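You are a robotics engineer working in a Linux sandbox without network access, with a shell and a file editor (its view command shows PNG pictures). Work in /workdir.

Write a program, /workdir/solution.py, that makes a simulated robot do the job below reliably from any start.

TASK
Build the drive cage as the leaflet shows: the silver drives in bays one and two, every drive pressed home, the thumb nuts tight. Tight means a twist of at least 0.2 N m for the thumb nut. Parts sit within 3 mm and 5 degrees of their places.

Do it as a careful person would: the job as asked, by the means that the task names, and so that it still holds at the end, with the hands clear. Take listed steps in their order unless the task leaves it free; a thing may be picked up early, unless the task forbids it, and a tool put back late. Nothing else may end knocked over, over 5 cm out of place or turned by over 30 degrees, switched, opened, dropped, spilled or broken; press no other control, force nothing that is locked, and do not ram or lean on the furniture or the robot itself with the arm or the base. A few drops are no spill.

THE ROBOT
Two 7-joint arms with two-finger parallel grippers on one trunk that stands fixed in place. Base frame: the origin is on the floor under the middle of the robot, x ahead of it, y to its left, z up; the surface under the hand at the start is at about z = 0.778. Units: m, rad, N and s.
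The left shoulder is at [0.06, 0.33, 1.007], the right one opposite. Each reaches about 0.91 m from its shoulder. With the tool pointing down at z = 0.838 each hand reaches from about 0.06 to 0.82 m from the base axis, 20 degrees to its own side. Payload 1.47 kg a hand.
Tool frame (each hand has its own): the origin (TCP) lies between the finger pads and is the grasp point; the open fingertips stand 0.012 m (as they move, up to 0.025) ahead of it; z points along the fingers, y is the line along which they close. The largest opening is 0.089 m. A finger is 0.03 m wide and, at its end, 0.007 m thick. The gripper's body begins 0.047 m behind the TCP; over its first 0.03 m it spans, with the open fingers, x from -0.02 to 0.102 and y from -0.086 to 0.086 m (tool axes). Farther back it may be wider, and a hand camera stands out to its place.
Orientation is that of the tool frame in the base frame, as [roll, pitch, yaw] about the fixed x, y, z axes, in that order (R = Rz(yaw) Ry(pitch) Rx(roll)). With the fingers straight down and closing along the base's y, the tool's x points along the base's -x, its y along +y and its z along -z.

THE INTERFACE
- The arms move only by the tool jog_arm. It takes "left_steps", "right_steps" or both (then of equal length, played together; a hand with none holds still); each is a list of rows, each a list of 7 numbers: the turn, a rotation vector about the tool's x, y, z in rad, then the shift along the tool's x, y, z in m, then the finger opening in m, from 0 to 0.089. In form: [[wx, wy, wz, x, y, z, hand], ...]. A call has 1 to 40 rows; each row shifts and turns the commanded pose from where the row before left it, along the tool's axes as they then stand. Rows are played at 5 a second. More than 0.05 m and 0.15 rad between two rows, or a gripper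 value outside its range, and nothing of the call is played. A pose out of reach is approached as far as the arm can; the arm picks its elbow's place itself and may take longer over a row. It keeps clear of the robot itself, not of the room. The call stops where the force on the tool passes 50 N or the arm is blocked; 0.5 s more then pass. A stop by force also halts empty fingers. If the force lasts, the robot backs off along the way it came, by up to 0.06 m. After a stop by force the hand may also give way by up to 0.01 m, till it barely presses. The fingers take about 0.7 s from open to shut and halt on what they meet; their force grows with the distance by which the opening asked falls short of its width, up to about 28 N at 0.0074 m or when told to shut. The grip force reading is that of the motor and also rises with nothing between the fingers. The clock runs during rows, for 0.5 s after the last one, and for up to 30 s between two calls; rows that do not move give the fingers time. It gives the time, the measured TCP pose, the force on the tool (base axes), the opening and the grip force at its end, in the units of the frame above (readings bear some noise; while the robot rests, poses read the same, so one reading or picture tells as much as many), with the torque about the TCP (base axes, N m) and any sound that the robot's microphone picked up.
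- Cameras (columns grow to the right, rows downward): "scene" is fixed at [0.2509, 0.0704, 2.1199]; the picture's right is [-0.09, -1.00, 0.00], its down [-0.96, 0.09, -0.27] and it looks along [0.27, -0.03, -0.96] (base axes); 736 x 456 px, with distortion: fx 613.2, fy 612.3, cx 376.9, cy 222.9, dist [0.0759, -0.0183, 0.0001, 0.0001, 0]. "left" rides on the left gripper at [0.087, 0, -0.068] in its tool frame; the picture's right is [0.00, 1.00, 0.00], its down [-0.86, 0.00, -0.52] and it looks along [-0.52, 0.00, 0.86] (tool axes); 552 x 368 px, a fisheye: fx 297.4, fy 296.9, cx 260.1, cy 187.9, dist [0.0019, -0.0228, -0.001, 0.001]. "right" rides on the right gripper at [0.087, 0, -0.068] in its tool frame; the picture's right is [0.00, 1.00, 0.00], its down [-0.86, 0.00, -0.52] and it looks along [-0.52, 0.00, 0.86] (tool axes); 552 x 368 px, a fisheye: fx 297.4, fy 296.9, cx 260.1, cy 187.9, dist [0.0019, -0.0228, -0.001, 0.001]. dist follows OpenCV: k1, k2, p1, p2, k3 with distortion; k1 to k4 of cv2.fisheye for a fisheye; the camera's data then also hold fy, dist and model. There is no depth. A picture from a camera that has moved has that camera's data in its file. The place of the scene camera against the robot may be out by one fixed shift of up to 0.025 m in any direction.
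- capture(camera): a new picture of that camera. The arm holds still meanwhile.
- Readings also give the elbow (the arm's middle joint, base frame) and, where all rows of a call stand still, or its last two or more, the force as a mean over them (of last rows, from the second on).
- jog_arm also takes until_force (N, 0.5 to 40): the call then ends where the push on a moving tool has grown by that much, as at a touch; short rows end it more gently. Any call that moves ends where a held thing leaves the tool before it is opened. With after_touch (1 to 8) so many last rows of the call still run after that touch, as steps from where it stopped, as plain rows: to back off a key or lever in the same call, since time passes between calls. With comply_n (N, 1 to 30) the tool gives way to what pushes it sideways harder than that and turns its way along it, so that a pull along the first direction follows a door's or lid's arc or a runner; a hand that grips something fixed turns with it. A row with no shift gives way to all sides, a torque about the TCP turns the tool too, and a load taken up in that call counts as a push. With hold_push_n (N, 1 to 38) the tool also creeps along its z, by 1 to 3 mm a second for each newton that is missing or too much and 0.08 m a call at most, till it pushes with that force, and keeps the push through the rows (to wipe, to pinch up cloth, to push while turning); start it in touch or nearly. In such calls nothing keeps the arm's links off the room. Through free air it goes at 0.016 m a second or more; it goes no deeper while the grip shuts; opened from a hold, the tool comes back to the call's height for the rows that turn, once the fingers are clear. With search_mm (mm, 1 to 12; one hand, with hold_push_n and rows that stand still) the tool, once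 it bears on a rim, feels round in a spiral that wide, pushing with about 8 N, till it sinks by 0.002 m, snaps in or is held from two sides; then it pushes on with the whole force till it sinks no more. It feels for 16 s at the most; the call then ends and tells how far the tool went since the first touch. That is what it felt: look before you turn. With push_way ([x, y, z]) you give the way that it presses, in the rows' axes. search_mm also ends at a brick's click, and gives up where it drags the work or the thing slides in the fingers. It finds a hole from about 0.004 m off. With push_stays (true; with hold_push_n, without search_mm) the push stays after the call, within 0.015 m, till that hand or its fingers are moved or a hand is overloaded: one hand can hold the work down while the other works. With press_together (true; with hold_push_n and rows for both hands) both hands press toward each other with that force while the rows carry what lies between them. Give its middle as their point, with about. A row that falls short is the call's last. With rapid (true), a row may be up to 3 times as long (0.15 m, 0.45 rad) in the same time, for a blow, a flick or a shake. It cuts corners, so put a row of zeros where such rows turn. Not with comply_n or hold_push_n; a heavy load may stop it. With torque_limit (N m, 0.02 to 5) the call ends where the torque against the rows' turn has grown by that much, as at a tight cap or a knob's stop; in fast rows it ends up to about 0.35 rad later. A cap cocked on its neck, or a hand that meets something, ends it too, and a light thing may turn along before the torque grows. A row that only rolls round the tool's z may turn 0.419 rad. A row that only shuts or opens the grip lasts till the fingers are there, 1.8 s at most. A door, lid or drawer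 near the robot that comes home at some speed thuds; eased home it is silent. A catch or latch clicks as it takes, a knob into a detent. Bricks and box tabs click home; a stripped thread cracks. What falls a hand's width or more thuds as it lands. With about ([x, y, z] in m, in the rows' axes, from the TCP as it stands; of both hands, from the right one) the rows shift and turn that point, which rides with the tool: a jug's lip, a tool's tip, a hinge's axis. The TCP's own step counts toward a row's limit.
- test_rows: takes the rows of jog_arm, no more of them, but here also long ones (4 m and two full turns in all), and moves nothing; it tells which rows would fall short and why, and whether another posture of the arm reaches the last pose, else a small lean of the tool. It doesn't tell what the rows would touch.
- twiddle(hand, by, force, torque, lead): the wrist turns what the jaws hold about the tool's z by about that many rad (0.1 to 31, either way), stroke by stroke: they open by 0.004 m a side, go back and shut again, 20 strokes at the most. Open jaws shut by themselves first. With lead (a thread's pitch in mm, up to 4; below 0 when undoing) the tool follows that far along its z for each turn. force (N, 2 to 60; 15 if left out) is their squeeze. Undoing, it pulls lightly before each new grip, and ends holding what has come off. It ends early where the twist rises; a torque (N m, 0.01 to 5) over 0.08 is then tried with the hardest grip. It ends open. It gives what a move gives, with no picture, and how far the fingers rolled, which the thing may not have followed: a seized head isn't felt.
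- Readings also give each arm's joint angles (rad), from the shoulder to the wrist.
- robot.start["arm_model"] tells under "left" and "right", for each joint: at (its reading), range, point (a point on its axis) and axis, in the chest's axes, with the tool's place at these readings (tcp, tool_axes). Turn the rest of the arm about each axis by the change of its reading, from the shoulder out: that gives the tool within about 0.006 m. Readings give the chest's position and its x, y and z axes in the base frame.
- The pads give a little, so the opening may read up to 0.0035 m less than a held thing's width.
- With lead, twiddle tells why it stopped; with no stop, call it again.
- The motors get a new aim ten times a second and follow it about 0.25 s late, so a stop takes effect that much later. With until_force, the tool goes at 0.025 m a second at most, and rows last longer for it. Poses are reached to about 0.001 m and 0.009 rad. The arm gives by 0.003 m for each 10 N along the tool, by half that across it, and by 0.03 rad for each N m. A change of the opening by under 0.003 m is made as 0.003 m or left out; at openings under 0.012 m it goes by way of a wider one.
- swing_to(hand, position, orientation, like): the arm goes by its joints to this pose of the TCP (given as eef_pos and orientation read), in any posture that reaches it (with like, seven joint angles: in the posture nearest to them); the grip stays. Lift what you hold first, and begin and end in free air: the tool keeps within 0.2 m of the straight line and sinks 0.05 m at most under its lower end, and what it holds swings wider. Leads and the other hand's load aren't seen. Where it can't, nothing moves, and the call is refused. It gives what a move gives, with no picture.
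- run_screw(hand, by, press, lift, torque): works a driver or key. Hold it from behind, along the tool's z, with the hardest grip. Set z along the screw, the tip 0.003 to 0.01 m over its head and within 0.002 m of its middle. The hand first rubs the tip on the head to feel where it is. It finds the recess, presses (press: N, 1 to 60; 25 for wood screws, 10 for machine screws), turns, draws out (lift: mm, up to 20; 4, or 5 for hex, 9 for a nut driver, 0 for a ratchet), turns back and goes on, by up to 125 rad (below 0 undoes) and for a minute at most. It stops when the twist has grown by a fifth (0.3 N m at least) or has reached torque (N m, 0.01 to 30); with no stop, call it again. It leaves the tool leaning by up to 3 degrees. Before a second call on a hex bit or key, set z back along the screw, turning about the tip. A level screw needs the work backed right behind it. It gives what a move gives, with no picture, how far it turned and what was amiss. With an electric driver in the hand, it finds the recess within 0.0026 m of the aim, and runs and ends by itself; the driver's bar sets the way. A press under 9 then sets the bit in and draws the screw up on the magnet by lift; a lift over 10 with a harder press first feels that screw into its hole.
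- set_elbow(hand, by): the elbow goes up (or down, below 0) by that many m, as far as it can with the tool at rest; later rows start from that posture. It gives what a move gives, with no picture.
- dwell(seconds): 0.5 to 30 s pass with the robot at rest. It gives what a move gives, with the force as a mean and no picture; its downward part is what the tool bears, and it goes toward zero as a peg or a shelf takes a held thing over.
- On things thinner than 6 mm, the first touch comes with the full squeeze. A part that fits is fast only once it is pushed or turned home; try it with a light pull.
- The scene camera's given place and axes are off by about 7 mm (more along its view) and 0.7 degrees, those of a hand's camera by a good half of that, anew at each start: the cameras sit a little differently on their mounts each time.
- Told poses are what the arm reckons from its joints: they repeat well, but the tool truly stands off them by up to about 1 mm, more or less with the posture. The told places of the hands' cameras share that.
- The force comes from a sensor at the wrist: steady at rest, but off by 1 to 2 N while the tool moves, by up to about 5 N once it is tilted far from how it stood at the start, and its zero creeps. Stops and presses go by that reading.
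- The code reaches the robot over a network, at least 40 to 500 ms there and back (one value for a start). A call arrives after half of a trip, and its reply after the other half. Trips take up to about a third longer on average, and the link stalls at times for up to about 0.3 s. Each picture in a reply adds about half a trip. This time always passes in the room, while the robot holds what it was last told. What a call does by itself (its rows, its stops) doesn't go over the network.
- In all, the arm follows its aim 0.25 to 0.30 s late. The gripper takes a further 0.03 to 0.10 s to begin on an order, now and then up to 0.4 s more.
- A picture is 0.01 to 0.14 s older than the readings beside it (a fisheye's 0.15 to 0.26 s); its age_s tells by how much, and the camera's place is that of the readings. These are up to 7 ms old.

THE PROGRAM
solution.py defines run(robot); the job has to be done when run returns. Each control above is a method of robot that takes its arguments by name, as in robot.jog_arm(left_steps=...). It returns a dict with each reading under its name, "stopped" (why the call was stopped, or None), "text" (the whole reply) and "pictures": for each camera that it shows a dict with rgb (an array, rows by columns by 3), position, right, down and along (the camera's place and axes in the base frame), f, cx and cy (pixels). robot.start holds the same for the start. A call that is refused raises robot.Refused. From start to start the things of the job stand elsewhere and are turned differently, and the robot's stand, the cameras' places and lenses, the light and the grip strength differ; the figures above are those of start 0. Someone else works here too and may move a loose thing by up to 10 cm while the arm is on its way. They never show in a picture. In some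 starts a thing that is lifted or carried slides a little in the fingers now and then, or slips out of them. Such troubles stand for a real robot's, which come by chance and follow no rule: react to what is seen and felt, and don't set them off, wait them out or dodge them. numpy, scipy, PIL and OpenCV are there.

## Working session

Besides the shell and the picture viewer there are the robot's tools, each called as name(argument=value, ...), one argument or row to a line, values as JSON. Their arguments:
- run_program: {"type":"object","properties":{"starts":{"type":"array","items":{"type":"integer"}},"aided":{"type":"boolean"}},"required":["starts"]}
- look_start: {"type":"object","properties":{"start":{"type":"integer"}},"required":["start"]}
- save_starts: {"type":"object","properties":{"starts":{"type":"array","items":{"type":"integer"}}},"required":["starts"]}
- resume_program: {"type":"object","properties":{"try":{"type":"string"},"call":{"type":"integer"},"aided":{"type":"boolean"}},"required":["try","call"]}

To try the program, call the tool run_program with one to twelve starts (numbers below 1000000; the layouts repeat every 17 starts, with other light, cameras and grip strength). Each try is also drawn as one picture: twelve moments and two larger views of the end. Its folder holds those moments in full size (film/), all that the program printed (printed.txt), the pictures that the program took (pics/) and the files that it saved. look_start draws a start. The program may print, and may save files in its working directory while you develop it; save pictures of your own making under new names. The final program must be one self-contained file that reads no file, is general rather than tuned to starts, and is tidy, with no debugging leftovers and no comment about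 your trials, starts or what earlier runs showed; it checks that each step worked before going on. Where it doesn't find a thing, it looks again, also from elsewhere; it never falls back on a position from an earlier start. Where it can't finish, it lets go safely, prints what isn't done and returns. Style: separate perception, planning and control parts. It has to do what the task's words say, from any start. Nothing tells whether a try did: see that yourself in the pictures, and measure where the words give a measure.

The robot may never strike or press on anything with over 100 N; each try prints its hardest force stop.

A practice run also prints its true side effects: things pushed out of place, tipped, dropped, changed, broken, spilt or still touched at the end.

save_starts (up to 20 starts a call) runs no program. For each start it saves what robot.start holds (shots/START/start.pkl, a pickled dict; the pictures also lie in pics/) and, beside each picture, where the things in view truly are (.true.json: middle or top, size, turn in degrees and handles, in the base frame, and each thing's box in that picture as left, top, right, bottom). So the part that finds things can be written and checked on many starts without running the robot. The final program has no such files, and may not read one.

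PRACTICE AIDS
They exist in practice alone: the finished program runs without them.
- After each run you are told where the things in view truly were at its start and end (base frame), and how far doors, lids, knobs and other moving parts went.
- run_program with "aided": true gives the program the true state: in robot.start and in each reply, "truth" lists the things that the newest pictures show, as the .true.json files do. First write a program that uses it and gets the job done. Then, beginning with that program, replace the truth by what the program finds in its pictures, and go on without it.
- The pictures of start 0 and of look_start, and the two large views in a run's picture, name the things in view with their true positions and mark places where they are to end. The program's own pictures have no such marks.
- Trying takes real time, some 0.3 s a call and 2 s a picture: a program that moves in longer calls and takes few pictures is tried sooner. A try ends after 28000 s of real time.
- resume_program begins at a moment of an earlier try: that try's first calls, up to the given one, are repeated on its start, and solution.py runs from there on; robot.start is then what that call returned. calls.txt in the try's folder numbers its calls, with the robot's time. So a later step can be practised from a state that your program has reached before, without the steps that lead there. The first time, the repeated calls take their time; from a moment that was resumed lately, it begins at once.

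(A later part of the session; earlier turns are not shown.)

```bash
cd /workdir; cat src/80_job.py
```

```text
# ----------------------------------------------------------------------------
# The job
# ----------------------------------------------------------------------------

class Builder:
    def __init__(self, robot):
        self.rig = Rig(robot)
        self.arms = list(self.rig.arms.values())
        self.planner = Planner(self.arms)
        self.scene, self.rounds = None, 0

    # Moving about

    def go(self, arm, goal, opening):
        """Takes a free way to the goal, and tells whether there is one."""
        if (np.array(apart(arm.target, goal)) < (0.5, 0.3)).all() and opening == arm.opening:
            return True
        #D t0=_time.time()
        route = self.planner.route(arm, goal, opening)
        if route is not None and arm.follow(route, opening):
            raise Trouble(f"the {arm.side} arm was stopped on its way")
        if abs(arm.joints[2]) > 1 and arm.held is None and self.planner.can_untwist(arm):
            #D log('  untwist',arm.side,arm.joints)
            with contextlib.suppress(Trouble):
                arm.swing(arm.target)
            arm.play([], rest=3)
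        #D log('  move',arm.side,fmt(goal),route and len(route),'rows %.1fs'%(_time.time()-t0),'err %.1f'%apart(goal,arm.pose)[0],arm.joints)
        return route is not None

    def reach(self, arm, goal, opening):
        """The same, but the other arm goes home if it is in the way."""
        other = self.planner.other(arm)
        return self.go(arm, goal, opening) or (other.held is None and self.go(other, other.home, other.opening)
                                               and self.go(arm, goal, opening))

    def move(self, arm, goal, opening=None):
        if not self.reach(arm, goal, arm.opening if opening is None else opening):
            raise Trouble(f"the {arm.side} hand finds no free way")

    def rise(self, arm):
        """Goes straight up till the hand and what it holds are clear. Tells why it stopped, if it did."""
        pose = self.planner.clear_above(arm, arm.load() if arm.held else arm.body())
        return arm.play(creep(arm.target, pose, 5), until_force=20)

    def withdraw(self, arm):
        """Draws the empty fingers back along their length till they are clear."""
        hand, obstacles = hand_boxes(arm.width), self.planner.obstacles() + self.planner.other(arm).boxes()
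        for back in range(30, 150, 10):
            if hand.moved(drawn_back(arm.target, back)).gap(obstacles) > 14:
                break
        arm.play(glide(arm.target, drawn_back(arm.target, back), 15), rest=3)

    # Looking

    def survey_views(self, offset):
        views = []
        for arm in self.arms:
            self.move(self.planner.other(arm), self.planner.other(arm).home)
            for pose in self.planner.vantages(arm, offset):
                self.move(arm, pose, SURVEY_OPENING)
                views.append(arm.look())
        return views

    def survey(self):
        for arm in self.arms:
            arm.play(glide(arm.target, at_height(arm.target, 350)), SURVEY_OPENING)
        views = []
        for arm in self.arms:
            arm.swing(arm.home)
            arm.play([], rest=3)
            views.append(arm.look())
        for offset in (0, 50):
            views += self.survey_views(offset)
            survey = Survey(views, SURVEY_OPENING)
            if not survey.missing():
                self.scene = self.planner.scene = Scene(survey.itemised())
                return
        raise Trouble("not found: " + ", ".join(survey.missing()))

    def look_for(self, thing, seat):
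        """Looks from many sides for a lost thing, and keeps the hands out of where it might be."""
        height = thing.hull().corners()[..., 2].max()
        self.planner.beware_of(thing, height)
        for arm in self.arms:
            self.rise(arm)
        while height > 20 and any(arm.boxes().gap(self.planner.unknown) < 9 for arm in self.arms):
            height -= 10
            self.planner.beware_of(thing, height)
        middle, views = apply(thing.pose, thing.shape.middle()), []
        for _ in range(2):
            self.rounds += 1
            for arm in self.arms:
                self.move(self.planner.other(arm), self.planner.other(arm).home)
                for pose in () if arm.held else self.planner.viewpoints(arm, np.r_[middle[:2], 30], 23 * self.rounds % 60 - 30):
                    if self.go(arm, pose, 89):
                        views.append(arm.look())
            #D log('LOCATE',thing.name,fmt(thing.pose),len(views)); note_locate(thing,seat,len(views))
            if views and self.scene.locate(views, thing, seat):
                #D log('FOUND',thing.name,fmt(thing.pose),truth_near(thing))
                self.planner.beware_of(None)
                return
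        raise Trouble(f"the {thing.name} is not to be seen")

    # Taking and leaving parts

    def grasp(self, part, pick):
        """Shuts the fingers on a part, after a last look at it."""
        arm, giver = pick.arm, self.planner.other(pick.arm)
        self.move(arm, pick.hover, pick.grip.opening)
        relative = inverse(giver.pose @ part.pose if part.holder else part.pose) @ pick.pose
        views = [arm.look(), giver.look()] if part.holder else [arm.look()]
        self.scene.confirm(views, part)
        pose = part.pose_in(views[0]) @ relative
        hover = pose @ inverse(pick.pose) @ pick.hover
        advance = max(fingertip(pick.grip.width) - fingertip(pick.grip.opening), 0)
        way = [*glide(arm.target, hover), *creep(hover, pose, 4)]
        if pick.grip.shallow:
            way += creep(pose, drawn_back(pose, -advance - 4), 1.5)
        stopped = arm.play(way, until_force=4 if pick.grip.shallow else 6)
        if not stopped or difference(pose, arm.pose)[2] > -4:
            #D log('  at',difference(pose,arm.pose)[:3],bool(stopped))
            arm.play([drawn_back(arm.pose, advance)] if stopped else [], rest=1)
            arm.play([], pick.grip.width - 11, rest=1)
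            #D log('  grip',part.name,arm.width,arm.force)
            if -3.5 < arm.width - pick.grip.width < 6:
                return
            arm.play([], pick.grip.opening, rest=1)
        arm.play(glide(arm.target, hover))
        raise Lost(part, "was missed by the fingers")

    def take(self, part, pick):
        self.grasp(part, pick)
        pick.arm.hold(part, pick.grip)
        if self.rise(pick.arm):
            self.let_go(pick.arm)
            raise Lost(part, "is caught on something")

    def let_go(self, arm, gap=6):
        arm.part_with()
        arm.play([], arm.width + gap, rest=1)
        self.withdraw(arm)

    def put_down(self, arm, pose):
        """Sets the held part on the table, with the tool about at that pose."""
        self.move(arm, raised(pose, 45))
        arm.play(creep(arm.target, raised(pose, -4), 3), until_force=6)
        self.let_go(arm, 12)

    def hand_over(self, giver, part, seat):
        """Passes a part to the other hand so that it can be fitted, or else lays it down to be taken afresh."""
        meeting = self.planner.meeting(giver, part, seat, part.pose, giver.width)
        if meeting is None:
            self.put_down(giver, self.planner.resting_place(giver, part))
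            raise Lost(part, "had to be put down")
        offer, pick = meeting
        #D log('HAND OVER',fmt(offer),fmt(pick.pose))
        self.move(pick.arm, pick.arm.home)
        self.move(giver, offer)
        pick.pose, pick.hover = (giver.pose @ inverse(offer) @ pose for pose in (pick.pose, pick.hover))
        self.grasp(part, pick)
        giver.held = None
        pick.arm.hold(part, pick.grip)
        giver.play([], giver.width + 10, rest=1)
        self.withdraw(giver)
        self.move(giver, giver.home)

    # Fitting a part

    def watch(self, worker, part, seat, held):
        """Brings the other hand to where it sees the part go in."""
        kind, watcher = KINDS[part.name], self.planner.other(worker)
        seated = self.scene.cage.pose @ seat @ inverse(held)
        poses = [raised(seated, kind.entry + ARRIVAL - seat[2, 3]), self.planner.lowest_release(part, seated, kind.grip.width)]
        target = apply(self.scene.cage.pose, (*seat[:2, 3] * (part.name == "nut"), kind.entry))
        for pose in itertools.islice(self.planner.watching(watcher, worker, poses, target), 8):
            if (np.array(apart(watcher.target, pose)) < (8, 3)).all() or self.reach(watcher, pose, 89):
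                return watcher
        raise Trouble("there is no room for the second hand to watch")

    def fetch(self, part, seat):
        pick = self.planner.direct_pick(part, seat)
        if pick is None:
            pick = self.planner.loose_pick(part, seat)
        else:
            held = inverse(pick.grip.pose)
            way = self.planner.placing(pick.arm, part, seat, held, pick.grip.width)[0]
            self.scene.confirm([self.watch(pick.arm, part, way, held).look()], self.scene.cage)
        #D log('PART',part.name,pick.arm.side,fmt(pick.pose),'%.1f'%pick.grip.width,pick.grip.opening,pick.grip.shallow)
        self.take(part, pick)

    def tool_for(self, part, seat, height):
        """The tool's pose that has the held part over its seat, its underside at that height."""
        return self.scene.cage.pose @ at_height(seat, height) @ inverse(part.pose)

    def height_of(self, arm, part):
        return (inverse(self.scene.cage.pose) @ arm.pose @ part.pose)[2, 3]

    def line_up(self, arm, part, seat):
        watcher, height = self.watch(arm, part, seat, part.pose), KINDS[part.name].entry + 4
        for _ in range(4):
            self.scene.measure_held([arm.look(), watcher.look()], part)
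            goal = self.tool_for(part, seat, height)
            #D log('  line up',difference(arm.pose,goal)*[1,1,1,57,57,57])
            close = (np.array(apart(at_height(arm.pose, goal[2, 3]), goal)) < (1.5, 1)).all() and apart(arm.pose, goal)[0] < 4
            arm.play(glide(arm.target, goal, 6), rest=2, until_force=8)
            if close:
                return

    def lower(self, arm, part, height, stride, **options):
        """Lowers the held part toward a height. Tells why it stopped, if it did."""
        stopped = arm.play(creep(arm.target, raised(arm.target, height - self.height_of(arm, part)), stride), **options)
        #D log('  lower',part.name,'%.1f'%self.height_of(arm,part),'%.1f'%height,arm.force,bool(stopped))
        return stopped

    def enter(self, arm, part):
        """Lowers the lined-up part till its guides have it, feeling round where it catches. Tells whether they have."""
        engaged = KINDS[part.name].engaged
        for _ in range(3):
            if self.lower(arm, part, engaged - 2, 2, until_force=5) and self.height_of(arm, part) > engaged:
                arm.feel_in(3)
                #D log('  search','%.1f'%self.height_of(arm,part))
            if self.height_of(arm, part) < engaged + 0.5:
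                return True
            if self.height_of(arm, part) > KINDS[part.name].entry - 3:
                break
        return False

    def insert(self, arm, part, seat):
        kind = KINDS[part.name]
        self.move(arm, self.tool_for(part, seat, kind.entry + ARRIVAL))
        for _ in range(3):
            self.line_up(arm, part, seat)
            if self.enter(arm, part):
                break
            self.lower(arm, part, kind.entry + 4, 3, until_force=8)
        else:
            raise Trouble(f"the {part.name} does not go in")
        seated = raised(arm.target, seat[2, 3] - self.height_of(arm, part))
        release = seat[2, 3] + (self.planner.lowest_release(part, seated, arm.width) - seated)[2, 3]
        if part.name != "nut":
            self.lower(arm, part, release, 4, until_force=8, comply_n=2)
        arm.target = arm.pose
        self.let_go(arm)
        self.scene.find_in_guides([arm.look(), self.planner.other(arm).look()], part, seat)

    def press(self, part, seat):
        """Presses a part home with the shut fingers, and feels that it sits at its height.

        One that stands proud is rubbed till it sinks; so is the cover, which may hang on one rod unnoticed.
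        """
        kind, standing = KINDS[part.name], max((inverse(self.scene.cage.pose @ seat) @ part.pose)[2, 3], 0)
        point = apply(self.scene.cage.pose @ seat, kind.press) + fingertip(0) * Z
        arm, over = self.planner.upright(point + (standing + 12) * Z, 0, part)
        self.move(arm, over, 0)
        touched = arm.play(creep(over, at_height(over, point[2] - 5), 2.5), until_force=3)
        #D log('  touch','%.1f'%(arm.pose[2,3]-point[2]),arm.force,self.rig.heard())
        for attempt in range(3 if touched else 0):
            if attempt:
                arm.feel_in(2)
            arm.play([], rest=10, hold_push_n=kind.force)
            #D log('  press','%.1f'%(arm.pose[2,3]-point[2]),arm.force,self.rig.heard())
            if arm.pose[2, 3] < point[2] + 2 and (attempt or part.name != "cover"):
                break
        height, arm.target = arm.pose[2, 3] - point[2], arm.pose
        self.withdraw(arm)
        if not touched or abs(height) > 2.8:
            raise Lost(part, "does not sit at its height")

    def screw_down(self, nut, seat):
        """Runs a nut down its rod, stroke by stroke, and tightens it."""
        point = apply(self.scene.cage.pose @ at_height(seat, seat[2, 3] + 28), np.zeros(3))
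        arm, over = self.planner.upright(point + 25 * Z, 36, nut)
        self.move(self.planner.other(arm), self.planner.other(arm).home)
        self.move(arm, over, 36)
        if arm.play(creep(over, raised(over, -25), 4), until_force=5):
            raise Lost(nut, "is in the fingers' way")
        for _ in range(14):
            arm.roll(-2.2, 34)
            arm.play([], 0, rest=1)
            #D log('  stroke',arm.width,arm.force,arm.pose[:3,3]-point)
            if abs(arm.width - KINDS["nut"].grip.width) > 3:
                raise Lost(nut, "is not between the fingers")
            if arm.roll(2.2, 0, torque_limit=0.12):
                break
            arm.play([], 34, rest=1)
        tight = arm.twiddle(by=5, lead=0.8, torque=0.28)
        #D log('  twiddle',self.rig.text[-160:].replace('\n',' '))
        arm.play([], 36, rest=1)
        self.withdraw(arm)
        self.scene.find_in_guides([arm.look()], nut, seat)
        if not tight:
            raise Trouble("the nut is not tight")

    # The steps

    def set_floor(self):
        floor, site = self.scene.cage, self.planner.site()
        #D log('SITE',fmt(floor.pose),'->',fmt(site))
        picks = [] if site is floor.pose else self.planner.floor_picks(site)
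        if picks:
            self.take(floor, picks[0])
            self.put_down(picks[0].arm, site @ picks[0].grip.pose)
            floor.pose = site

    def fit(self, part, seat):
        """Takes a part on from wherever it is till it is fast in its seat."""
        while not self.scene.is_in_guides(part, seat):
            if part.holder is None:
                self.fetch(part, seat)
            arm = self.rig.arms[part.holder]
            placing = self.planner.placing(arm, part, seat, part.pose, arm.width)
            if placing is None:
                self.hand_over(arm, part, seat)
            else:
                self.insert(arm, part, placing[0])
        (self.screw_down if part.name == "nut" else self.press)(part, seat)
        self.scene.absorb(part, seat)

    def persist(self, step, *arguments):
        """Tries a step again after trouble, having first looked for what was lost."""
        lost = None
        for _ in range(6):
            try:
                if lost is not None:
                    self.look_for(lost, arguments[1] if lost in arguments[:1] else None)
                    lost = None
                return step(*arguments)
            except Trouble as trouble:
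                #D log('TROUBLE',trouble)
                print(f"Trying again: {trouble}.")
                if isinstance(trouble, Lost) and trouble.thing.holder is None:
                    lost = trouble.thing
        raise Trouble("no further try is left")

    def build(self):
        self.survey()
        self.persist(self.set_floor)
        for name, seat in LEAFLET:
            part = min(self.scene.named(name), key=lambda part: apart(part.pose, self.scene.cage.pose)[0])
            self.persist(self.fit, part, seat)
        for arm in self.arms:
            self.move(arm, arm.home)


def run(robot):
    Builder(robot).build()
```

```bash
cd /workdir; cat src/60_control.py src/50_choices.py
```

```text
# ----------------------------------------------------------------------------
# Control: the robot's calls
# ----------------------------------------------------------------------------

class Arm:
    """One arm with its gripper and camera. target is the pose last commanded, pose the one measured."""

    SLIDE = 14

    def __init__(self, rig, side):
        self.rig, self.side, self.held, self.camera = rig, side, None, None
        self.outward = 1 if side == "left" else -1
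        self.home = tool_pose((300, 40 + 420 * self.outward, 290))
        self.read(rig.robot.start)
        self.target, self.opening = self.pose, min(self.width, 89.0)
        self.kinematics = Kinematics(rig.robot.start, side)

    def read(self, reply):
        value = lambda name: np.array(reply[f"{self.side}_{name}"], float)
        rotation = Rotation.from_euler("xyz", value("orientation")).as_matrix()
        self.pose = make_pose(rotation, value("eef_pos") * 1000 - TABLE_HEIGHT * Z)
        self.width, self.joints = float(value("width")) * 1000, value("joint angles")
        self.force = value("wrist_force")

    def body(self):
        """Boxes round the hand and what it holds, in the tool frame."""
        return hand_boxes(self.width) + self.load()

    def load(self):
        """Boxes round the held part, and round where it would be if it slid down in the fingers."""
        if self.held is None:
            return Boxes()
        return self.held.hull().moved([shift(), shift(*-self.SLIDE * self.target[2, :3])])

    def hold(self, part, grip):
        self.held, part.holder, part.pose = part, self.side, inverse(grip.pose)

    def part_with(self):
        """Counts the held part as no longer in this hand."""
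        part, self.held = self.held, None
        part.holder, part.pose = None, self.pose @ part.pose
        return part

    def boxes(self):
        return self.body().moved(self.pose) + self.kinematics.links(self.joints)

    def play(self, poses, opening=None, rest=0, **options):
        """Leads the tool through the poses and then rests for some rows. Tells why it stopped, if it did."""
        if opening is not None:
            self.opening = float(np.clip(opening, 0, 89))
        poses = [self.target, *poses]
        poses += poses[-1:] * rest
        changes = [difference(a, b) for a, b in zip(poses, poses[1:])]
        rows = [[*change[3:].tolist(), *(change[:3] / 1000).tolist(), self.opening / 1000] for change in changes]
        stopped = None
        for first in range(0, len(rows), 40):
            stopped = self.rig.call("jog_arm", **{f"{self.side}_steps": rows[first:first + 40]}, **options)["stopped"]
            if stopped:
                break
        self.target = poses[-1]
        if stopped or apart(self.target, self.pose)[0] > 6:
            self.target = self.pose
        if self.held is not None and (self.width < self.opening + 1 or "left the tool" in (stopped or "")):
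            raise Lost(self.part_with(), f"slipped out of the {self.side} hand")
        return stopped

    def follow(self, route, opening):
        """Plays a route in stretches, and raises the elbow wherever it has strayed. Tells why it stopped, if it did."""
        length = 14 if self.held is None else 36
        for stretch in np.array_split(route, -(-len(route) // length)):
            stopped = self.play(stretch, opening, rest=3 * np.array_equal(stretch[-1], route[-1]))
            if stopped:
                return stopped
            if self.kinematics.elbow_lean(self.joints) > 45:
                #D log('  elbow',self.side,'%.0f'%self.kinematics.elbow_lean(self.joints),self.joints)
                self.rig.call("set_elbow", hand=self.side, by=0.15)
        return None

    def feel_in(self, reach):
        """Feels round with a part that bears on a rim, and lets it sink where it finds its way."""
        self.play([], rest=40, hold_push_n=6, search_mm=reach, push_way=(-self.pose[2, :3]).tolist())
        self.target = self.pose

    def swing(self, pose):
        """Goes by the joints to a pose, where the elbow ends upright."""
        self.rig.call("swing_to", hand=self.side, like=self.kinematics.solve(pose).tolist(),
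                      position=((pose[:3, 3] + TABLE_HEIGHT * Z) / 1000).tolist(),
                      orientation=Rotation.from_matrix(pose[:3, :3]).as_euler("xyz").tolist())
        self.target = pose if apart(pose, self.pose)[0] < 3 else self.pose

    def roll(self, end, opening, **options):
        """Turns the tool about its fingers' line, till the wrist stands so many rad clockwise from its middle."""
        tool, _, axes = self.kinematics.forward(self.joints)
        angle = end - self.joints[6] * np.sign(axes[6] @ tool[:3, 2])
        count = int(abs(angle) / 0.4) + 1
        return self.play([self.target @ turn(Z, np.degrees(angle) * step / count) for step in range(1, count + 1)],
                         opening, **options)

    def twiddle(self, **arguments):
        """Tells whether the twist rose to the torque asked for."""
        self.rig.call("twiddle", hand=self.side, **arguments)
        self.target, self.opening = self.pose, self.width
        return "rose to the torque" in self.rig.text

    def look(self):
        picture = self.rig.call("capture", camera=self.side)["pictures"][self.side]
        self.camera = self.camera or Camera(self.side, picture, self.pose)
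        arms = self.rig.arms.values()
        hands = sum((hand_boxes(arm.width).moved(arm.pose) for arm in arms), Boxes())
        return View(self.camera, picture, {arm.side: arm.pose for arm in arms}, hands)


class Rig:
    """The robot with both arms, which take their readings from every reply."""

    def __init__(self, robot):
        self.robot, self.text = robot, ""
        self.arms = {side: Arm(self, side) for side in ("left", "right")}

    def heard(self):
        """The sounds in the last reply."""
        return [line for line in self.text.splitlines() if line.startswith("heard")]

    def call(self, name, **arguments):
        try:
            reply = getattr(self.robot, name)(**arguments)
        except self.robot.Refused as refusal:
            raise Trouble(f"{name} was refused: {refusal}") from refusal
        for arm in self.arms.values():
            if f"{arm.side}_eef_pos" in reply:
                arm.read(reply)
        self.text = reply["text"]
        return reply


# ----------------------------------------------------------------------------
# Planning: which hand, which grip, and from where to look
# ----------------------------------------------------------------------------

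SURVEY_OPENING = 60
ARRIVAL = 22

# Where the left camera is aimed to survey the table (x, y, distance, azimuth, elevation); the right one mirrors it.
VANTAGES = [(400, 330, 340, 0, 71), (540, 400, 340, 30, 74), (680, 300, 340, 0, 84), (790, 100, 380, 0, 107),
            (640, 40, 340, 0, 84), (520, 0, 320, 70, 69), (380, 30, 340, 0, 74), (520, 120, 320, -70, 69)]


def fitting_grips(kind):
    """The grips with which a part can be fitted: either way round, and leaning where that is allowed."""
    tips = shift(z=fingertip(kind.grip.width))
    return [Grip(raised(kind.grip.pose @ spin @ tips @ turn(Y, lean) @ inverse(tips), 15 * abs(np.sin(np.radians(lean)))),
                 kind.grip.width) for lean in kind.leans for spin in spins(180)]


def loose_grips(part):
    """Pinches from above on any one box of a part, however it lies: the surest hold first."""
    hull, symmetries, found = part.shape.hull, KINDS[part.name].symmetries[:6], []
    for (box, half), axis, angle in itertools.product(zip(hull.poses, hull.halves), range(3), range(0, 360, 15)):
        frame = box @ make_pose(np.roll(np.eye(3), axis - 1, axis=0))
        across, width, along = 2 * np.roll(half, 1 - axis)
        leans = [180 - tilt_of(part.pose @ symmetry @ frame @ turn(Y, angle)) for symmetry in symmetries]
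        if width > 82 or min(leans) > 55:
            continue
        pad = np.array(list(itertools.product((-12, -6, 0, 6, 12), [0], -np.arange(0.5, 30))))
        for x, z in itertools.product(*(np.linspace(1 - size / 2, size / 2 - 1, 2 if size < 8 else 7) for size in (across, along))):
            tips = frame @ shift(x, 0, z) @ turn(Y, angle)
            touching = Boxes([box], [half]).distances(apply(tips, pad))[0] == 0
            if touching.sum() < 6:
                continue
            pose = drawn_back(tips, fingertip(width))
            lever = np.linalg.norm(apply(tips, pad[touching].mean(0)) - part.shape.middle())
            for play in (12, 6, 3):
                if (hand_boxes(width + 1.5) + hand_boxes(min(width + play, 89))).moved(pose).gap(hull, 1) > 0.3:
                    cost = lever / 40 + 0.4 / np.sqrt(touching.mean()) + 3 / play
                    found += [(cost + lean / 40, Grip(symmetry @ pose @ spin, width, play, -pad[touching, 2].min() < 6))
                              for symmetry, lean in zip(symmetries, leans) if lean < 55 for spin in spins(180)]
                    break
    return [grip for _, grip in sorted(found, key=lambda entry: entry[0])]


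def between_hands(taking, middle, outward):
    """In the giving hand's frame: a frame at a part's middle, with the two wrists above it to the left and right."""
    left = unit(taking[:3, 2] - Z) * outward
    up = unit(np.cross(np.cross(left, -taking[:3, 2] - Z + 1e-3 * X), left))
    return make_pose(np.c_[np.cross(left, up), left, up], middle)


class Pick:
    """A hand with a grip, and the tool's poses at the part and short of it."""

    def __init__(self, arm, grip, pose, hover, joints):
        self.arm, self.grip, self.pose, self.hover, self.joints = arm, grip, pose, hover, joints


class Planner:
    """Makes the choices that depend on where things are. Until there is a scene it keeps high over the table."""

    TABLE = Boxes.spanning(((150, 1100), (-800, 900), (-50, 0)))
    UNSEEN = Boxes.spanning(((150, 1100), (-800, 900), (0, 140)), ((790, 1100), (-400, 400), (0, 270)))

    def __init__(self, arms):
        self.arms, self.scene, self.lost, self.unknown = arms, None, None, Boxes()
        self.at_home = {arm: (hand_boxes(89).moved(arm.home)
                              + arm.kinematics.links(arm.kinematics.solve(arm.home))).grown(25) for arm in arms}

    def other(self, arm):
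        return besides(self.arms, arm)[0]

    def obstacles(self, *left_out):
        """The table, the things on it, and the room's wall at its right end."""
        edge = -520 if self.scene is None else self.scene.named("wall rack")[0].pose[1, 3] - 425
        room = self.TABLE + self.unknown + Boxes.spanning(((0, 1100), (edge - 100, edge), (0, 900)))
        return room + (self.UNSEEN if self.scene is None else hull_of(self.scene.others(self.lost, *left_out)))

    def beware_of(self, thing, height=0):
        """Keeps the hands above that height round where a lost thing was; with None, nothing is lost any more."""
        self.lost, self.unknown = thing, Boxes()
        if thing is not None:
            x, y, _ = apply(thing.pose, thing.shape.middle())
            self.unknown = Boxes.spanning(((x - 110, x + 110), (y - 110, y + 110), (0, height)))

    def space(self, arm, opening):
        other = self.other(arm)
        obstacles = self.obstacles() + other.boxes().grown(0 if other.held else 15)
        return Space(arm.kinematics, arm.body() + hand_boxes(opening), obstacles)

    def can_untwist(self, arm):
        """Whether there is room to swing the joints to their upright posture for the present pose."""
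        kinematics, space = arm.kinematics, self.space(arm, arm.opening)
        upright = kinematics.solve(arm.target)
        return upright is not None and all(
            (space.body.moved(kinematics.forward(joints)[0]) + kinematics.links(joints)).gap(space.obstacles) > 30
            for joints in np.linspace(arm.joints, upright, 12))

    def route(self, arm, goal, opening):
        space = self.space(arm, opening)
        if arm.held is None:
            return Router(space).route(arm.target, arm.joints, goal, 45)
        load = arm.held.hull().corners().mean((0, 1))
        return Router(space, load, hull_of(self.scene.things)).route(arm.target, arm.joints, goal, 30)

    def vantages(self, arm, offset):
        poses = [aim(arm.camera, np.array([x - offset, (y - offset) * arm.outward, 0]), distance,
                     (azimuth + offset / 2) * arm.outward, elevation) for x, y, distance, azimuth, elevation in VANTAGES]
        space = Space(arm.kinematics, hand_boxes(SURVEY_OPENING), self.obstacles())
        return [pose for pose in poses if space.admits(pose) is not None]

    def reach_for(self, arm, part, grip, pose):
        """A pick at that tool pose, if the open hand can get there along its fingers."""
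        hand = hand_boxes(grip.opening) + hand_boxes(grip.width)
        space = Space(arm.kinematics, hand, self.obstacles(part) + self.at_home[self.other(arm)], 0.8)
        if space.gap(pose) < space.margin:
            return None
        everything = self.obstacles()
        for back in range(40, 130, 10):
            if hand.moved(drawn_back(pose, back)).gap(everything) > 10:
                way = [drawn_back(pose, back * share) for share in (0, 0.25, 0.5, 0.75, 1)]
                joints = space.admits(*way) if space.joints(raised(pose, 40)) is not None else None
                return None if joints is None else Pick(arm, grip, pose, drawn_back(pose, back), joints)
        return None

    def lowest_release(self, part, seated, width):
        """The lowest pose over the seated one at which the fingers have room to let go."""
        hand, obstacles = hand_boxes(width) + hand_boxes(width + 6), self.obstacles(part)
        for height in range(110):
            if hand.moved(raised(seated, height)).gap(obstacles, 3) > 1.2:
                return raised(seated, height)
        return raised(seated, 110)

    def strain(self, arm, *postures):
        """How awkward it is to go through these joint angles."""
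        ease = min(arm.kinematics.ease(joints) for joints in postures)
        turning = np.abs(np.diff([joints[6] for joints in postures])).sum()
        return (4 * max(0.5 - ease, 0) + 0.15 * turning
                + sum(0.1 * abs(joints[6]) + 2 * max(joints[0], 0) for joints in postures))

    def placing(self, arm, part, seat, held, width):
        """The seat turned the easiest way for a part held so, with the joints there; None if it cannot go in."""
        kind, found = KINDS[part.name], []
        space = Space(arm.kinematics, hand_boxes(width), self.obstacles(part) + self.at_home[self.other(arm)], 1.0)
        for symmetry in kind.symmetries:
            seated = self.scene.cage.pose @ seat @ symmetry @ inverse(held)
            if tilt_of(seated) < 130 or arm.kinematics.solve(seated) is None:
                continue
            release = self.lowest_release(part, seated, width)
            joints = space.admits(release, raised(seated, kind.entry + ARRIVAL - seat[2, 3]))
            if joints is not None and (release - seated)[2, 3] + seat[2, 3] < min(kind.engaged, seat[2, 3] + 45):
                found.append((seat @ symmetry, joints))
        return min(found, key=lambda way: self.strain(arm, way[1]), default=None)

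    def direct_pick(self, part, seat):
        """The easiest pick after which the same hand can fit the part."""
        kind, options = KINDS[part.name], []
        for arm, grip in itertools.product(self.arms, fitting_grips(kind)):
            picks = [self.reach_for(arm, part, grip, part.pose @ symmetry @ grip.pose) for symmetry in kind.symmetries]
            placing = any(picks) and self.placing(arm, part, seat, inverse(grip.pose), grip.width)
            if placing:
                options += [(self.strain(arm, pick.joints, placing[1]) + (180 - tilt_of(grip.pose)) / 15, pick)
                            for pick in filter(None, picks)]
        return min(options, key=lambda option: option[0])[1] if options else None

    def loose_pick(self, part, seat):
        """A pick of any sort: for choice one after which the part can be fitted or passed to the other hand."""
        arms = sorted(self.arms, key=lambda arm: apart(arm.home, part.pose)[0])
        picks = (self.reach_for(arm, part, grip, part.pose @ grip.pose) for grip in loose_grips(part) for arm in arms)
        tried = []
        for pick in itertools.islice(filter(None, picks), 80):
            hold = pick.arm, part, seat, inverse(pick.grip.pose), pick.grip.width
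            if self.placing(*hold) or self.meeting(*hold):
                return pick
            tried.append(pick)
        if not tried:
            raise Trouble(f"neither hand can take the {part.name} where it lies")
        return tried[0]

    def resting_place(self, arm, part):
        """The tool's pose that leaves the held part on the bare table, face down and with room all round."""
        level, things = levelled(part.shape, arm.pose @ part.pose), hull_of(self.scene.others(part))
        level = shift(*-apply(level, part.shape.middle())[:2]) @ level
        spots = np.array(list(itertools.product(range(280, 601, 20), range(-360, 401, 20), [5])))
        costs = (np.linalg.norm(spots[:, :2] - arm.pose[:2, 3], axis=1) + np.linalg.norm(spots[:, :2] - (450, 0), axis=1)
                 + 10 * np.maximum(140 - things.distances(spots).min(0), 0))
        space = Space(arm.kinematics, arm.body(), self.obstacles(part) + self.at_home[self.other(arm)])
        for spot, yaw in itertools.product(spots[np.argsort(costs)[:150]], (0, -45, 45, -90, 90)):
            pose = shift(*spot[:2]) @ turn(Z, yaw) @ level @ inverse(part.pose)
            if space.admits(raised(pose, 45)) is not None and space.joints(pose) is not None:
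                return pose
        raise Trouble(f"there is no room to put the {part.name} down")

    def meeting_places(self, part):
        """Frames in which the hands may meet: low, over the bare table and with the wrists up for choice."""
        things = hull_of(self.scene.others(part))
        spots = np.array(list(itertools.product(range(300, 601, 50), range(-200, 201, 50), (90, 140, 190))))
        risks = spots[:, 2] / 60 + 5 * np.clip(1 - things.distances(spots * [1, 1, 0] + 5 * Z).min(0) / 120, 0, 1) + np.abs(spots[:, 1]) / 200
        turns = itertools.product((0, -30, 30), (0, -30, 30, -60, 60, -90, 90, -135, 135, 180), (0, -20, 20))
        places = [(risk + np.abs(angles).sum() / 40, spot, angles) for angles in turns for spot, risk in zip(spots, risks)]
        return [shift(*spot) @ turn(Z, yaw) @ turn(Y, pitch) @ turn(X, roll)
                for _, spot, (yaw, pitch, roll) in sorted(places, key=lambda place: place[0])[:3000]]

    def meeting(self, giver, part, seat, held, width):
        """The pose at which a hand can offer a part held so, and the other hand's pick there; None if there is none."""
        taker, kind, takings = self.other(giver), KINDS[part.name], []
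        giving_hand = hand_boxes(width) + hand_boxes(min(width + 10, 89))
        for grip in fitting_grips(kind):
            hand = hand_boxes(grip.opening) + hand_boxes(grip.width)
            poses = [held @ symmetry @ grip.pose for symmetry in kind.symmetries]
            poses = [pose for pose in poses if hand.moved([drawn_back(pose, back) for back in (0, 25, 50)]).gap(giving_hand) > 2.5]
            if poses and len(takings) < 4 and self.placing(taker, part, seat, inverse(grip.pose), grip.width):
                takings += [(grip, pose, between_hands(pose, apply(held, part.shape.middle()), giver.outward)) for pose in poses]
        obstacles = self.obstacles(part)
        giving = Space(giver.kinematics, giving_hand + part.shape.hull.moved(held), obstacles, 22)
        for place, (grip, taking, frame) in itertools.product(self.meeting_places(part) if takings else (), takings):
            offer = place @ inverse(frame)
            pose, hover = offer @ taking, drawn_back(offer @ taking, 50)
            joints = giving.admits(offer, drawn_back(offer, 40))
            if joints is not None and giver.kinematics.ease(joints) > 0.2:
                space = Space(taker.kinematics, hand_boxes(grip.opening), obstacles + giver.kinematics.links(joints).grown(10), 15)
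                joints = space.admits(pose, hover)
                if joints is not None and taker.kinematics.ease(joints) > 0.2:
                    return offer, Pick(taker, grip, pose, hover, joints)
        return None

    def clear_above(self, arm, body):
        """The pose straight above at which a body on the tool is clear of everything."""
        obstacles = self.obstacles()
        for height in range(0, 260, 4):
            pose = raised(arm.target, height)
            if body.moved(pose).gap(obstacles) > 10 or arm.kinematics.solve(raised(pose, 8), arm.joints) is None:
                break
        return pose

    def upright(self, point, opening, part):
        """The arm and the pose, fingers down, with which a point on the cage is reached most easily."""
        options = []
        for arm, heading in itertools.product(self.arms, range(0, 360, 15)):
            pose = tool_pose(point, heading)
            joints = Space(arm.kinematics, hand_boxes(opening), self.obstacles(part), 1.0).admits(pose, raised(pose, 40))
            if joints is not None:
                away = np.array(apart(arm.target, pose)) @ (0.005, 0.02)
                options.append((self.strain(arm, joints) + away, arm, pose))
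        if not options:
            raise Trouble(f"neither hand reaches the {part.name} in the cage")
        return min(options, key=lambda option: option[0])[1:]

    def viewpoints(self, arm, target, swing):
        """Poses from which a hand's camera sees the target from several sides, as near as there is room."""
        space = Space(arm.kinematics, hand_boxes(89), self.obstacles() + self.at_home[self.other(arm)], 12)
        for azimuth, elevation in ((0, 50), (60, 45), (120, 45), (180, 55), (-60, 55), (-120, 55), (90, 80)):
            for distance in range(240, 460, 40):
                poses = [aim(arm.camera, target, distance, (azimuth + swing) * arm.outward, elevation, spin)
                         for spin in range(0, 360, 45)]
                options = [(self.strain(arm, joints), pose)
                           for pose in poses for joints in [space.admits(pose)] if joints is not None]
                if options:
                    yield min(options, key=lambda option: option[0])[1]
                    break

    def watching(self, arm, worker, poses, target):
        """Poses from which the idle hand sees the target from the side, while the other works at these poses."""
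        working = hand_boxes(30).moved(poses)
        for pose in poses:
            working += worker.kinematics.links(worker.kinematics.solve(pose))
        space = Space(arm.kinematics, hand_boxes(89), self.obstacles() + working.grown(25), 12)
        closing = np.degrees(np.arctan2(*poses[0][1::-1, 1]))

        def cost(choice):
            distance, azimuth, elevation, spin = choice
            askew = abs((azimuth - closing + 90) % 180 - 90)
            return (abs(askew - 25) / 25 + (elevation - 30) / 15 + (distance - 250) / 50 + abs(spin) / 60
                    + abs(azimuth - 70 * arm.outward) / 100)

        choices = itertools.product((250, 285, 330), np.arange(0, 181, 15) * arm.outward, (30, 42), (0, -45, 45, -90, 90))
        for choice in sorted(choices, key=cost):
            pose = aim(arm.camera, target, *choice)
            eye = apply(pose, arm.camera.pose[:3, 3])
            if not hand_boxes(30).moved(poses[0]).hide(eye, target[None]).any() and space.admits(pose) is not None:
                yield pose

    def site(self):
        """Where the cage is best built: before the robot, its numbers toward it, with room all round."""
        floor = self.scene.cage
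        plate = Boxes.spanning(((-76, 76), (-58, 58), (0, 130)))
        wishes = [(thing.hull(), 70 if "rack" in thing.name else 55) for thing in self.scene.others(floor)]
        middle = np.array([self.scene.named("divider rack")[0].pose[0, 3] / 2 + 170, 0])

        def cost(pose):
            crowding = sum(max(wish - plate.moved(pose).gap(hull, wish), 0) ** 2 for hull, wish in wishes)
            return crowding / 4 + np.linalg.norm(pose[:2, 3] - middle) + 3 * abs(yaw_of(pose) + 90)

        sites = [shift(x, y) @ turn(Z, -90) for x in range(330, 531, 15) for y in range(-150, 181, 15)]
        best = min(sites, key=cost)
        return floor.pose if cost(floor.pose) < cost(best) + 70 else best

    def floor_picks(self, site):
        """The picks by a rod with which the floor can be set on the site, the easiest first."""
        floor, options = self.scene.cage, []
        for arm, (x, y), spin in itertools.product(self.arms, RODS, spins(180)):
            grip = Grip(tool_pose((x, y, 107), np.degrees(np.arctan2(y, x)) + 90) @ spin, 4.3)
            pick = self.reach_for(arm, floor, grip, floor.pose @ grip.pose)
            placing = self.reach_for(arm, floor, grip, site @ grip.pose)
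            if pick and placing:
                options.append((self.strain(arm, pick.joints, placing.joints), pick))
        return [pick for _, pick in sorted(options, key=lambda option: option[0])]
```

```bash
cd /workdir; cat src/30_finding.py
```

```text
# ----------------------------------------------------------------------------
# Perception: finding the things on the table
# ----------------------------------------------------------------------------

TABLE_AREA = (200, -640), (920, 560)


def besides(things, *left_out):
    return [thing for thing in things if thing not in left_out]


def face_values(views, thing, points, normal, others, image_of):
    """What the pictures hold at some points of a thing's face, wherever they are seen squarely."""
    values = []
    for view in views:
        pose, eye = thing.pose_in(view), view.eye[:3, 3]
        spots = apply(pose, points)
        pixels = view.project(spots)
        seen = view.camera.shows(pixels) & (unit(eye - spots) @ pose[:3, :3] @ normal > 0.6)
        seen &= ~view.screens(others).hide(eye, spots)
        values.extend(sample(image_of(view), pixels)[seen])
    return np.array(values)


def brightness(views, drive, others):
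    """How light a drive's top is, beside its label."""
    points = [(x, y, 100) for x in (-2, 2) for y in (12, 18, 24)]
    values = face_values(views, drive, points, Z, others, lambda view: view.image / np.median(view.image))
    return np.median(values) if len(values) else 0.0


def lettering(views, floor, others):
    """How much print there is where the floor has its bay numbers, over that between them."""
    amounts = []
    for offset in (0, 10):
        points = [(x + offset + dx, y, 4.8) for x in BAYS for dx in (-1.5, 0, 1.5) for y in (-54, -52.5, -51)]
        values = face_values(views, floor, points, Z, others, lambda view: view.tensor[..., 0] + view.tensor[..., 2])
        amounts.append(np.sqrt(values).mean() if len(values) else 1.0)
    return amounts[0] / amounts[1]


def filled_rack(name):
    size, part, slots = RACKS[name]
    shape = rack_shape(*size)
    for slot in slots:
        shape = shape.joined(KINDS[part].shape, slot)
    return shape


def hull_of(things):
    return sum((thing.hull() for thing in things if thing.holder is None), Boxes())


def free_places(grid, shape, poses, others, peaks, count):
    """The best fitting places where the shape stands in one of these ways and no other thing does."""
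    taken = hull_of(others)
    free = (pose for pose in grid.candidates(shape, poses, peaks) if shape.boxes.moved(pose).gap(taken) > -5)
    return list(itertools.islice(free, count))


class Survey:
    """Finds everything on the table in pictures from many sides, and calibrates the cameras on it."""

    LARGE = [*RACKS, "floor", "cover"]
    ALL = [*LARGE, "backplane", "leaflet"] + 4 * ["nut"]

    def __init__(self, views, opening):
        self.views, self.things = views, []
        cameras = {view.camera for view in views}
        self.fingers = [calibrate_on_fingers([view for view in views if view.camera is camera], opening) for camera in cameras]
        self.search(self.LARGE, 0.28)
        refine(views, {**{thing: FLAT for thing in self.things}, **{fingers: FIXED for fingers in self.fingers},
                       **{camera: MOUNT_ERROR for camera in cameras}, **{view: ARM_ERROR for view in views}},
               reaches=(5, 4, 3, 2, 2, 2))
        self.things = [thing for thing in self.things if support(views, thing, besides(self.things, thing)) > 0.4]
        self.search(self.ALL, 0.38)

    def missing(self, names=ALL):
        return list((Counter(names) - Counter(thing.name for thing in self.things)).elements())

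    def search(self, names, needed):
        grid = EdgeGrid(self.views, *TABLE_AREA, known=self.things)
        for name in self.missing(names):
            if name in RACKS:
                shape, poses = filled_rack(name), spins(5, 180)
            elif name == "leaflet":
                shape, poses = leaflet_shape(), [turn(Z, yaw) for yaw in range(-130, -49, 2)]
            else:
                shape = KINDS[name].shape
                poses = {"nut": spins(360), "backplane": [shift(z=10) @ spin for spin in spins(5)]}.get(name, spins(4, 180))
            thing = Thing(name, shape, np.eye(4))
            places = free_places(grid, shape, poses, self.things, 30 if name == "nut" else 2, 5)
            thing.pose, score = best_fit(self.views, thing, places, self.things)
            #D log('survey',name,fmt(thing.pose),'%.2f'%score)
            if score > needed:
                self.things.append(thing)

    def itemised(self):
        """The things one by one, each the right way round, with the drives told apart."""
        things = []
        for thing in self.things:
            if thing.name in RACKS:
                size, name, slots = RACKS[thing.name]
                things += [Thing(name, KINDS[name].shape, thing.pose @ slot) for slot in slots]
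                thing = Thing(thing.name, rack_shape(*size), thing.pose)
            elif thing.name == "backplane":
                things.append(Thing("stand", stand_shape(), at_height(thing.pose, 0)))
            things.append(thing)
        for thing in things:
            others = besides(things, thing)
            ways = [thing.at(thing.pose), thing.at(thing.pose @ HALF_TURN)]
            if thing.name == "floor":
                #D log('floor',[(lettering(self.views, way, others),support(self.views,way,others)) for way in ways])
                thing.pose = max(ways, key=lambda way: lettering(self.views, way, others)).pose
            elif thing.name in ("backplane", "wall", "black drive"):
                #D log(thing.name,[(fmt(p),round(s,2)) for way in ways for p,s in [best_fit(self.views, thing, [way.pose], others)]])
                thing.pose = best_fit(self.views, thing, [way.pose for way in ways], others)[0]
        drives = [thing for thing in things if thing.name == "black drive"]
        #D log('drives',[round(brightness(self.views, drive, besides(things, drive)),2) for drive in drives])
        for drive in sorted(drives, key=lambda drive: brightness(self.views, drive, besides(things, drive)))[3:]:
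            drive.name = "silver drive"
        return things


def stances(shape, tilts, heights, step):
    """Poses in which a shape rests on a face or leans on an edge, but for a half turn about its own upright."""
    corners, rotations = shape.hull.corners().reshape(-1, 3), []
    for tilt, flip in itertools.product(tilts, (np.eye(4), turn(X, 180))):
        for rotation in (turn(X, tilt) @ flip, turn(Y, tilt) @ flip, turn(X, 90) @ turn(Z, tilt) @ flip):
            if not any(np.allclose(rotation[2], other[2], atol=1e-3) for other in rotations):
                rotations.append(rotation)
    return [raised(spin @ rotation, height - apply(rotation, corners)[:, 2].min())
            for rotation in rotations for spin in spins(step, 180) for height in heights]


def turned_in_place(shape, pose, angles):
    """The poses that turns about each axis through the shape's middle make of a pose."""
    middle = shift(*shape.middle())
    return [pose @ middle @ turn(axis, angle) @ inverse(middle) for axis in (X, Y, Z) for angle in angles]


def in_own_axes(freedom, pose):
    return (freedom.reshape(2, 3) @ np.abs(pose[:3, :3])).ravel()


def levelled(shape, pose):
    """The nearest pose in which the shape has a face square on the table."""
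    axis = pose[:3, np.abs(pose[2, :3]).argmax()]
    middle = shift(*apply(pose, shape.middle()))
    pose = middle @ make_pose(rotation_of(np.cross(axis, Z) * np.sign(axis[2]))) @ inverse(middle) @ pose
    return raised(pose, -shape.hull.moved(pose).corners()[..., 2].min())


class Scene:
    """What is known to stand on the table. The cage is its floor joined with the parts fitted so far."""

    HELD = np.array([4, 0.3, 5, 0.0007, 0.08, 0.004])
    OFFERED = np.array([3, 2, 3, 0.03, 0.06, 0.03])
    SETTLED = np.array([2, 2, 0.5, 0.002, 0.002, 0.02])
    OTHER_ARM = np.array([1, 1, 1, 0.002, 0.002, 0.002])

    def __init__(self, things):
        self.things, self.fitted = things, []
        self.cage = self.named("floor")[0]
        self.origins = {thing: thing.pose for thing in things}

    def named(self, name):
        return [thing for thing in self.things if thing.name == name]

    def others(self, *things):
        return besides(self.things, *things)

    def absorb(self, part, seat):
        self.things.remove(part)
        self.fitted.append((part.name, seat))
        self.cage.shape = self.cage.shape.joined(part.shape, seat)
        self.cage.pose = shift(*self.cage.pose[:2, 3]) @ turn(Z, yaw_of(self.cage.pose))

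    def confirm(self, views, thing):
        """Brings a thing's pose up to date, or raises Lost if it is not about where it was."""
        freedom = in_own_axes(self.OFFERED if thing.holder else self.SETTLED, thing.pose)
        doubt = 25 if thing is self.cage else 3
        pose, score = best_fit(views, thing, [thing.pose], self.others(thing), freedom, doubt)
        if thing is self.cage and score < 0.4:
            offsets = itertools.product(range(-12, 13, 6), range(-12, 13, 6), (-4, 0, 4))
            poses = [thing.pose @ shift(x, y) @ turn(Z, yaw) for x, y, yaw in offsets]
            pose, score = best_fit(views, thing, poses, self.others(thing), freedom, doubt)
        #D log('  confirm',thing.name,'%.2f'%score,difference(thing.pose,pose)*[1,1,1,57,57,57])
        if score < 0.3:
            raise Lost(thing, "is not where it was")
        thing.pose = pose

    def likely_poses(self, thing):
        """Where a lost thing may have stayed or gone back to: its last pose, and the vacant places of its sort."""
        origins = [pose for other, pose in self.origins.items() if other.shape is thing.shape or other is thing]
        taken = [other.pose for other in self.others(thing)]
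        return [thing.pose] + [pose for pose in origins if all(apart(pose, other)[0] > 10 for other in taken)]

    def searches(self, thing):
        """Sets of poses to try for a lost thing, the plainest ways to stand first."""
        if thing is self.cage:
            yield [turn(Z, yaw_of(thing.pose) + yaw) for yaw in range(-60, 61, 4)]
            return
        hull = hull_of(self.others(thing))
        tops = hull.corners()[hull.distances(np.r_[thing.pose[:2, 3], 60])[:, 0] < 120, :, 2].max(1)
        tops = np.unique((tops[tops < 125] / 4).round()) * 4
        yield stances(thing.shape, (0, 90), [0], 5)
        yield stances(thing.shape, np.arange(0, 180, 7.5), [0], 7.5)
        yield stances(thing.shape, (0, 90), range(4, 130, 4), 7.5)
        yield stances(thing.shape, range(0, 180, 10), tops, 10)

    def locate(self, views, thing, seat):
        """Finds a thing near where it was, in whatever way it stands, lies or leans. Tells whether it did."""
        others, centre = self.others(thing), apply(thing.pose, thing.shape.middle())[:2]
        if thing is self.cage:
            others = [other for other in others if hull_of([other]).gap(thing.hull()) > 0]
        else:
            with contextlib.suppress(Lost):
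                self.confirm(views, self.cage)
        grid = EdgeGrid(views, centre - 200, centre + 200, 4.0, known=others)
        doubt = len(views) * len(thing.shape.samples) / 30

        def fit(poses, freedom=FLAT if thing is self.cage else FREE):
            return best_fit(views, thing, poses, others, freedom, doubt)

        def polish(pose, score):
            while score > 0.12 and thing is not self.cage:
                better, better_score = fit(turned_in_place(thing.shape, pose, (-12, -5, 5, 12, 180)))
                if better_score < score + 0.005:
                    break
                pose, score = better, better_score
            return pose, score

        found = [polish(*fit(self.likely_poses(thing) + ([] if seat is None else self.heights_in(thing, seat))))]
        #D log('  hint',thing.name,fmt(found[0][0]),'%.2f'%found[0][1])
        for poses in self.searches(thing):
            if max(score for _, score in found) > 0.5:
                break
            found.append(polish(*fit(free_places(grid, thing.shape, poses, others, 2, 10))))
            #D log('  search',len(poses),fmt(found[-1][0]),'%.2f'%found[-1][1])
        pose, score = max(found, key=lambda result: result[1])
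        level = levelled(thing.shape, pose)
        level, level_score = fit([level], in_own_axes(FLAT, level))
        if score > 0.3:
            thing.pose = level if level_score > score - 0.03 else pose
        return score > 0.3

    def measure_held(self, views, part):
        """Finds how a held part sits in the fingers and lies to the cage, from its own and the other hand's view."""
        freedom = in_own_axes(self.HELD, part.pose)
        stage = {self.cage: self.SETTLED, **{view: self.OTHER_ARM for view in views[1:]}}
        #D before=part.pose,self.cage.pose,views[-1].pose
        self.confirm(views, self.cage)
        refine(views, stage, self.others(self.cage), (4, 3, 3))
        slides = [shift(z=slide) @ part.pose for slide in (0, 4, -4, 8, 12, 16)]
        pose, score = best_fit(views, part, slides, self.others(part), freedom)
        if score < 0.42:
            slews = [shift(x) @ turn(Y, angle) @ slide for slide in slides for x in (0, -6, 6) for angle in (0, -8, 8, -16, 16)]
            pose, score = best_fit(views, part, slews, self.others(part), freedom)
        if score < 0.25:
            raise Trouble(f"the {part.name} is not made out in the hand")
        part.pose = pose
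        refine(views, {part: freedom, **stage}, self.others(part, self.cage), (2, 2, 2))
        #D log('  held',np.array([support(views, thing, self.others(thing)) for thing in (part, self.cage)]),*[difference(a,b)*[1,1,1,57,57,57] for a,b in zip(before,(part.pose,self.cage.pose,views[-1].pose))])

    def heights_in(self, part, seat):
        """The poses that a part passes in its guides, from its seat upward."""
        return [self.cage.pose @ raised(seat, height) for height in np.arange(0, KINDS[part.name].engaged - seat[2, 3] + 3, 5)]

    def is_in_guides(self, part, seat):
        kind = KINDS[part.name]
        relative = inverse(self.cage.pose @ seat) @ part.pose
        turned = min(apart(relative, symmetry)[1] for symmetry in kind.symmetries)
        return (part.holder is None and np.hypot(*relative[:2, 3]) < 3 and seat[2, 3] + relative[2, 3] < kind.engaged + 1
                and (tilt_of(relative) < 8 if part.name == "nut" else turned < 4))

    def find_in_guides(self, views, part, seat):
        """Finds how high a released part stands, or raises Lost if it is not in its guides."""
        self.confirm(views, self.cage)
        freedom = np.array([1, 1, 3, 0.01, 0.01, 0.01])
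        pose, score = best_fit(views, part, self.heights_in(part, seat), self.others(part), freedom)
        #D log('  seat','%.2f'%score,difference(self.cage.pose @ seat, pose)*[1,1,1,57,57,57])
        if score < 0.3 or not self.is_in_guides(part.at(pose), seat):
            raise Lost(part, "is not in its guides")
        part.pose = pose
```

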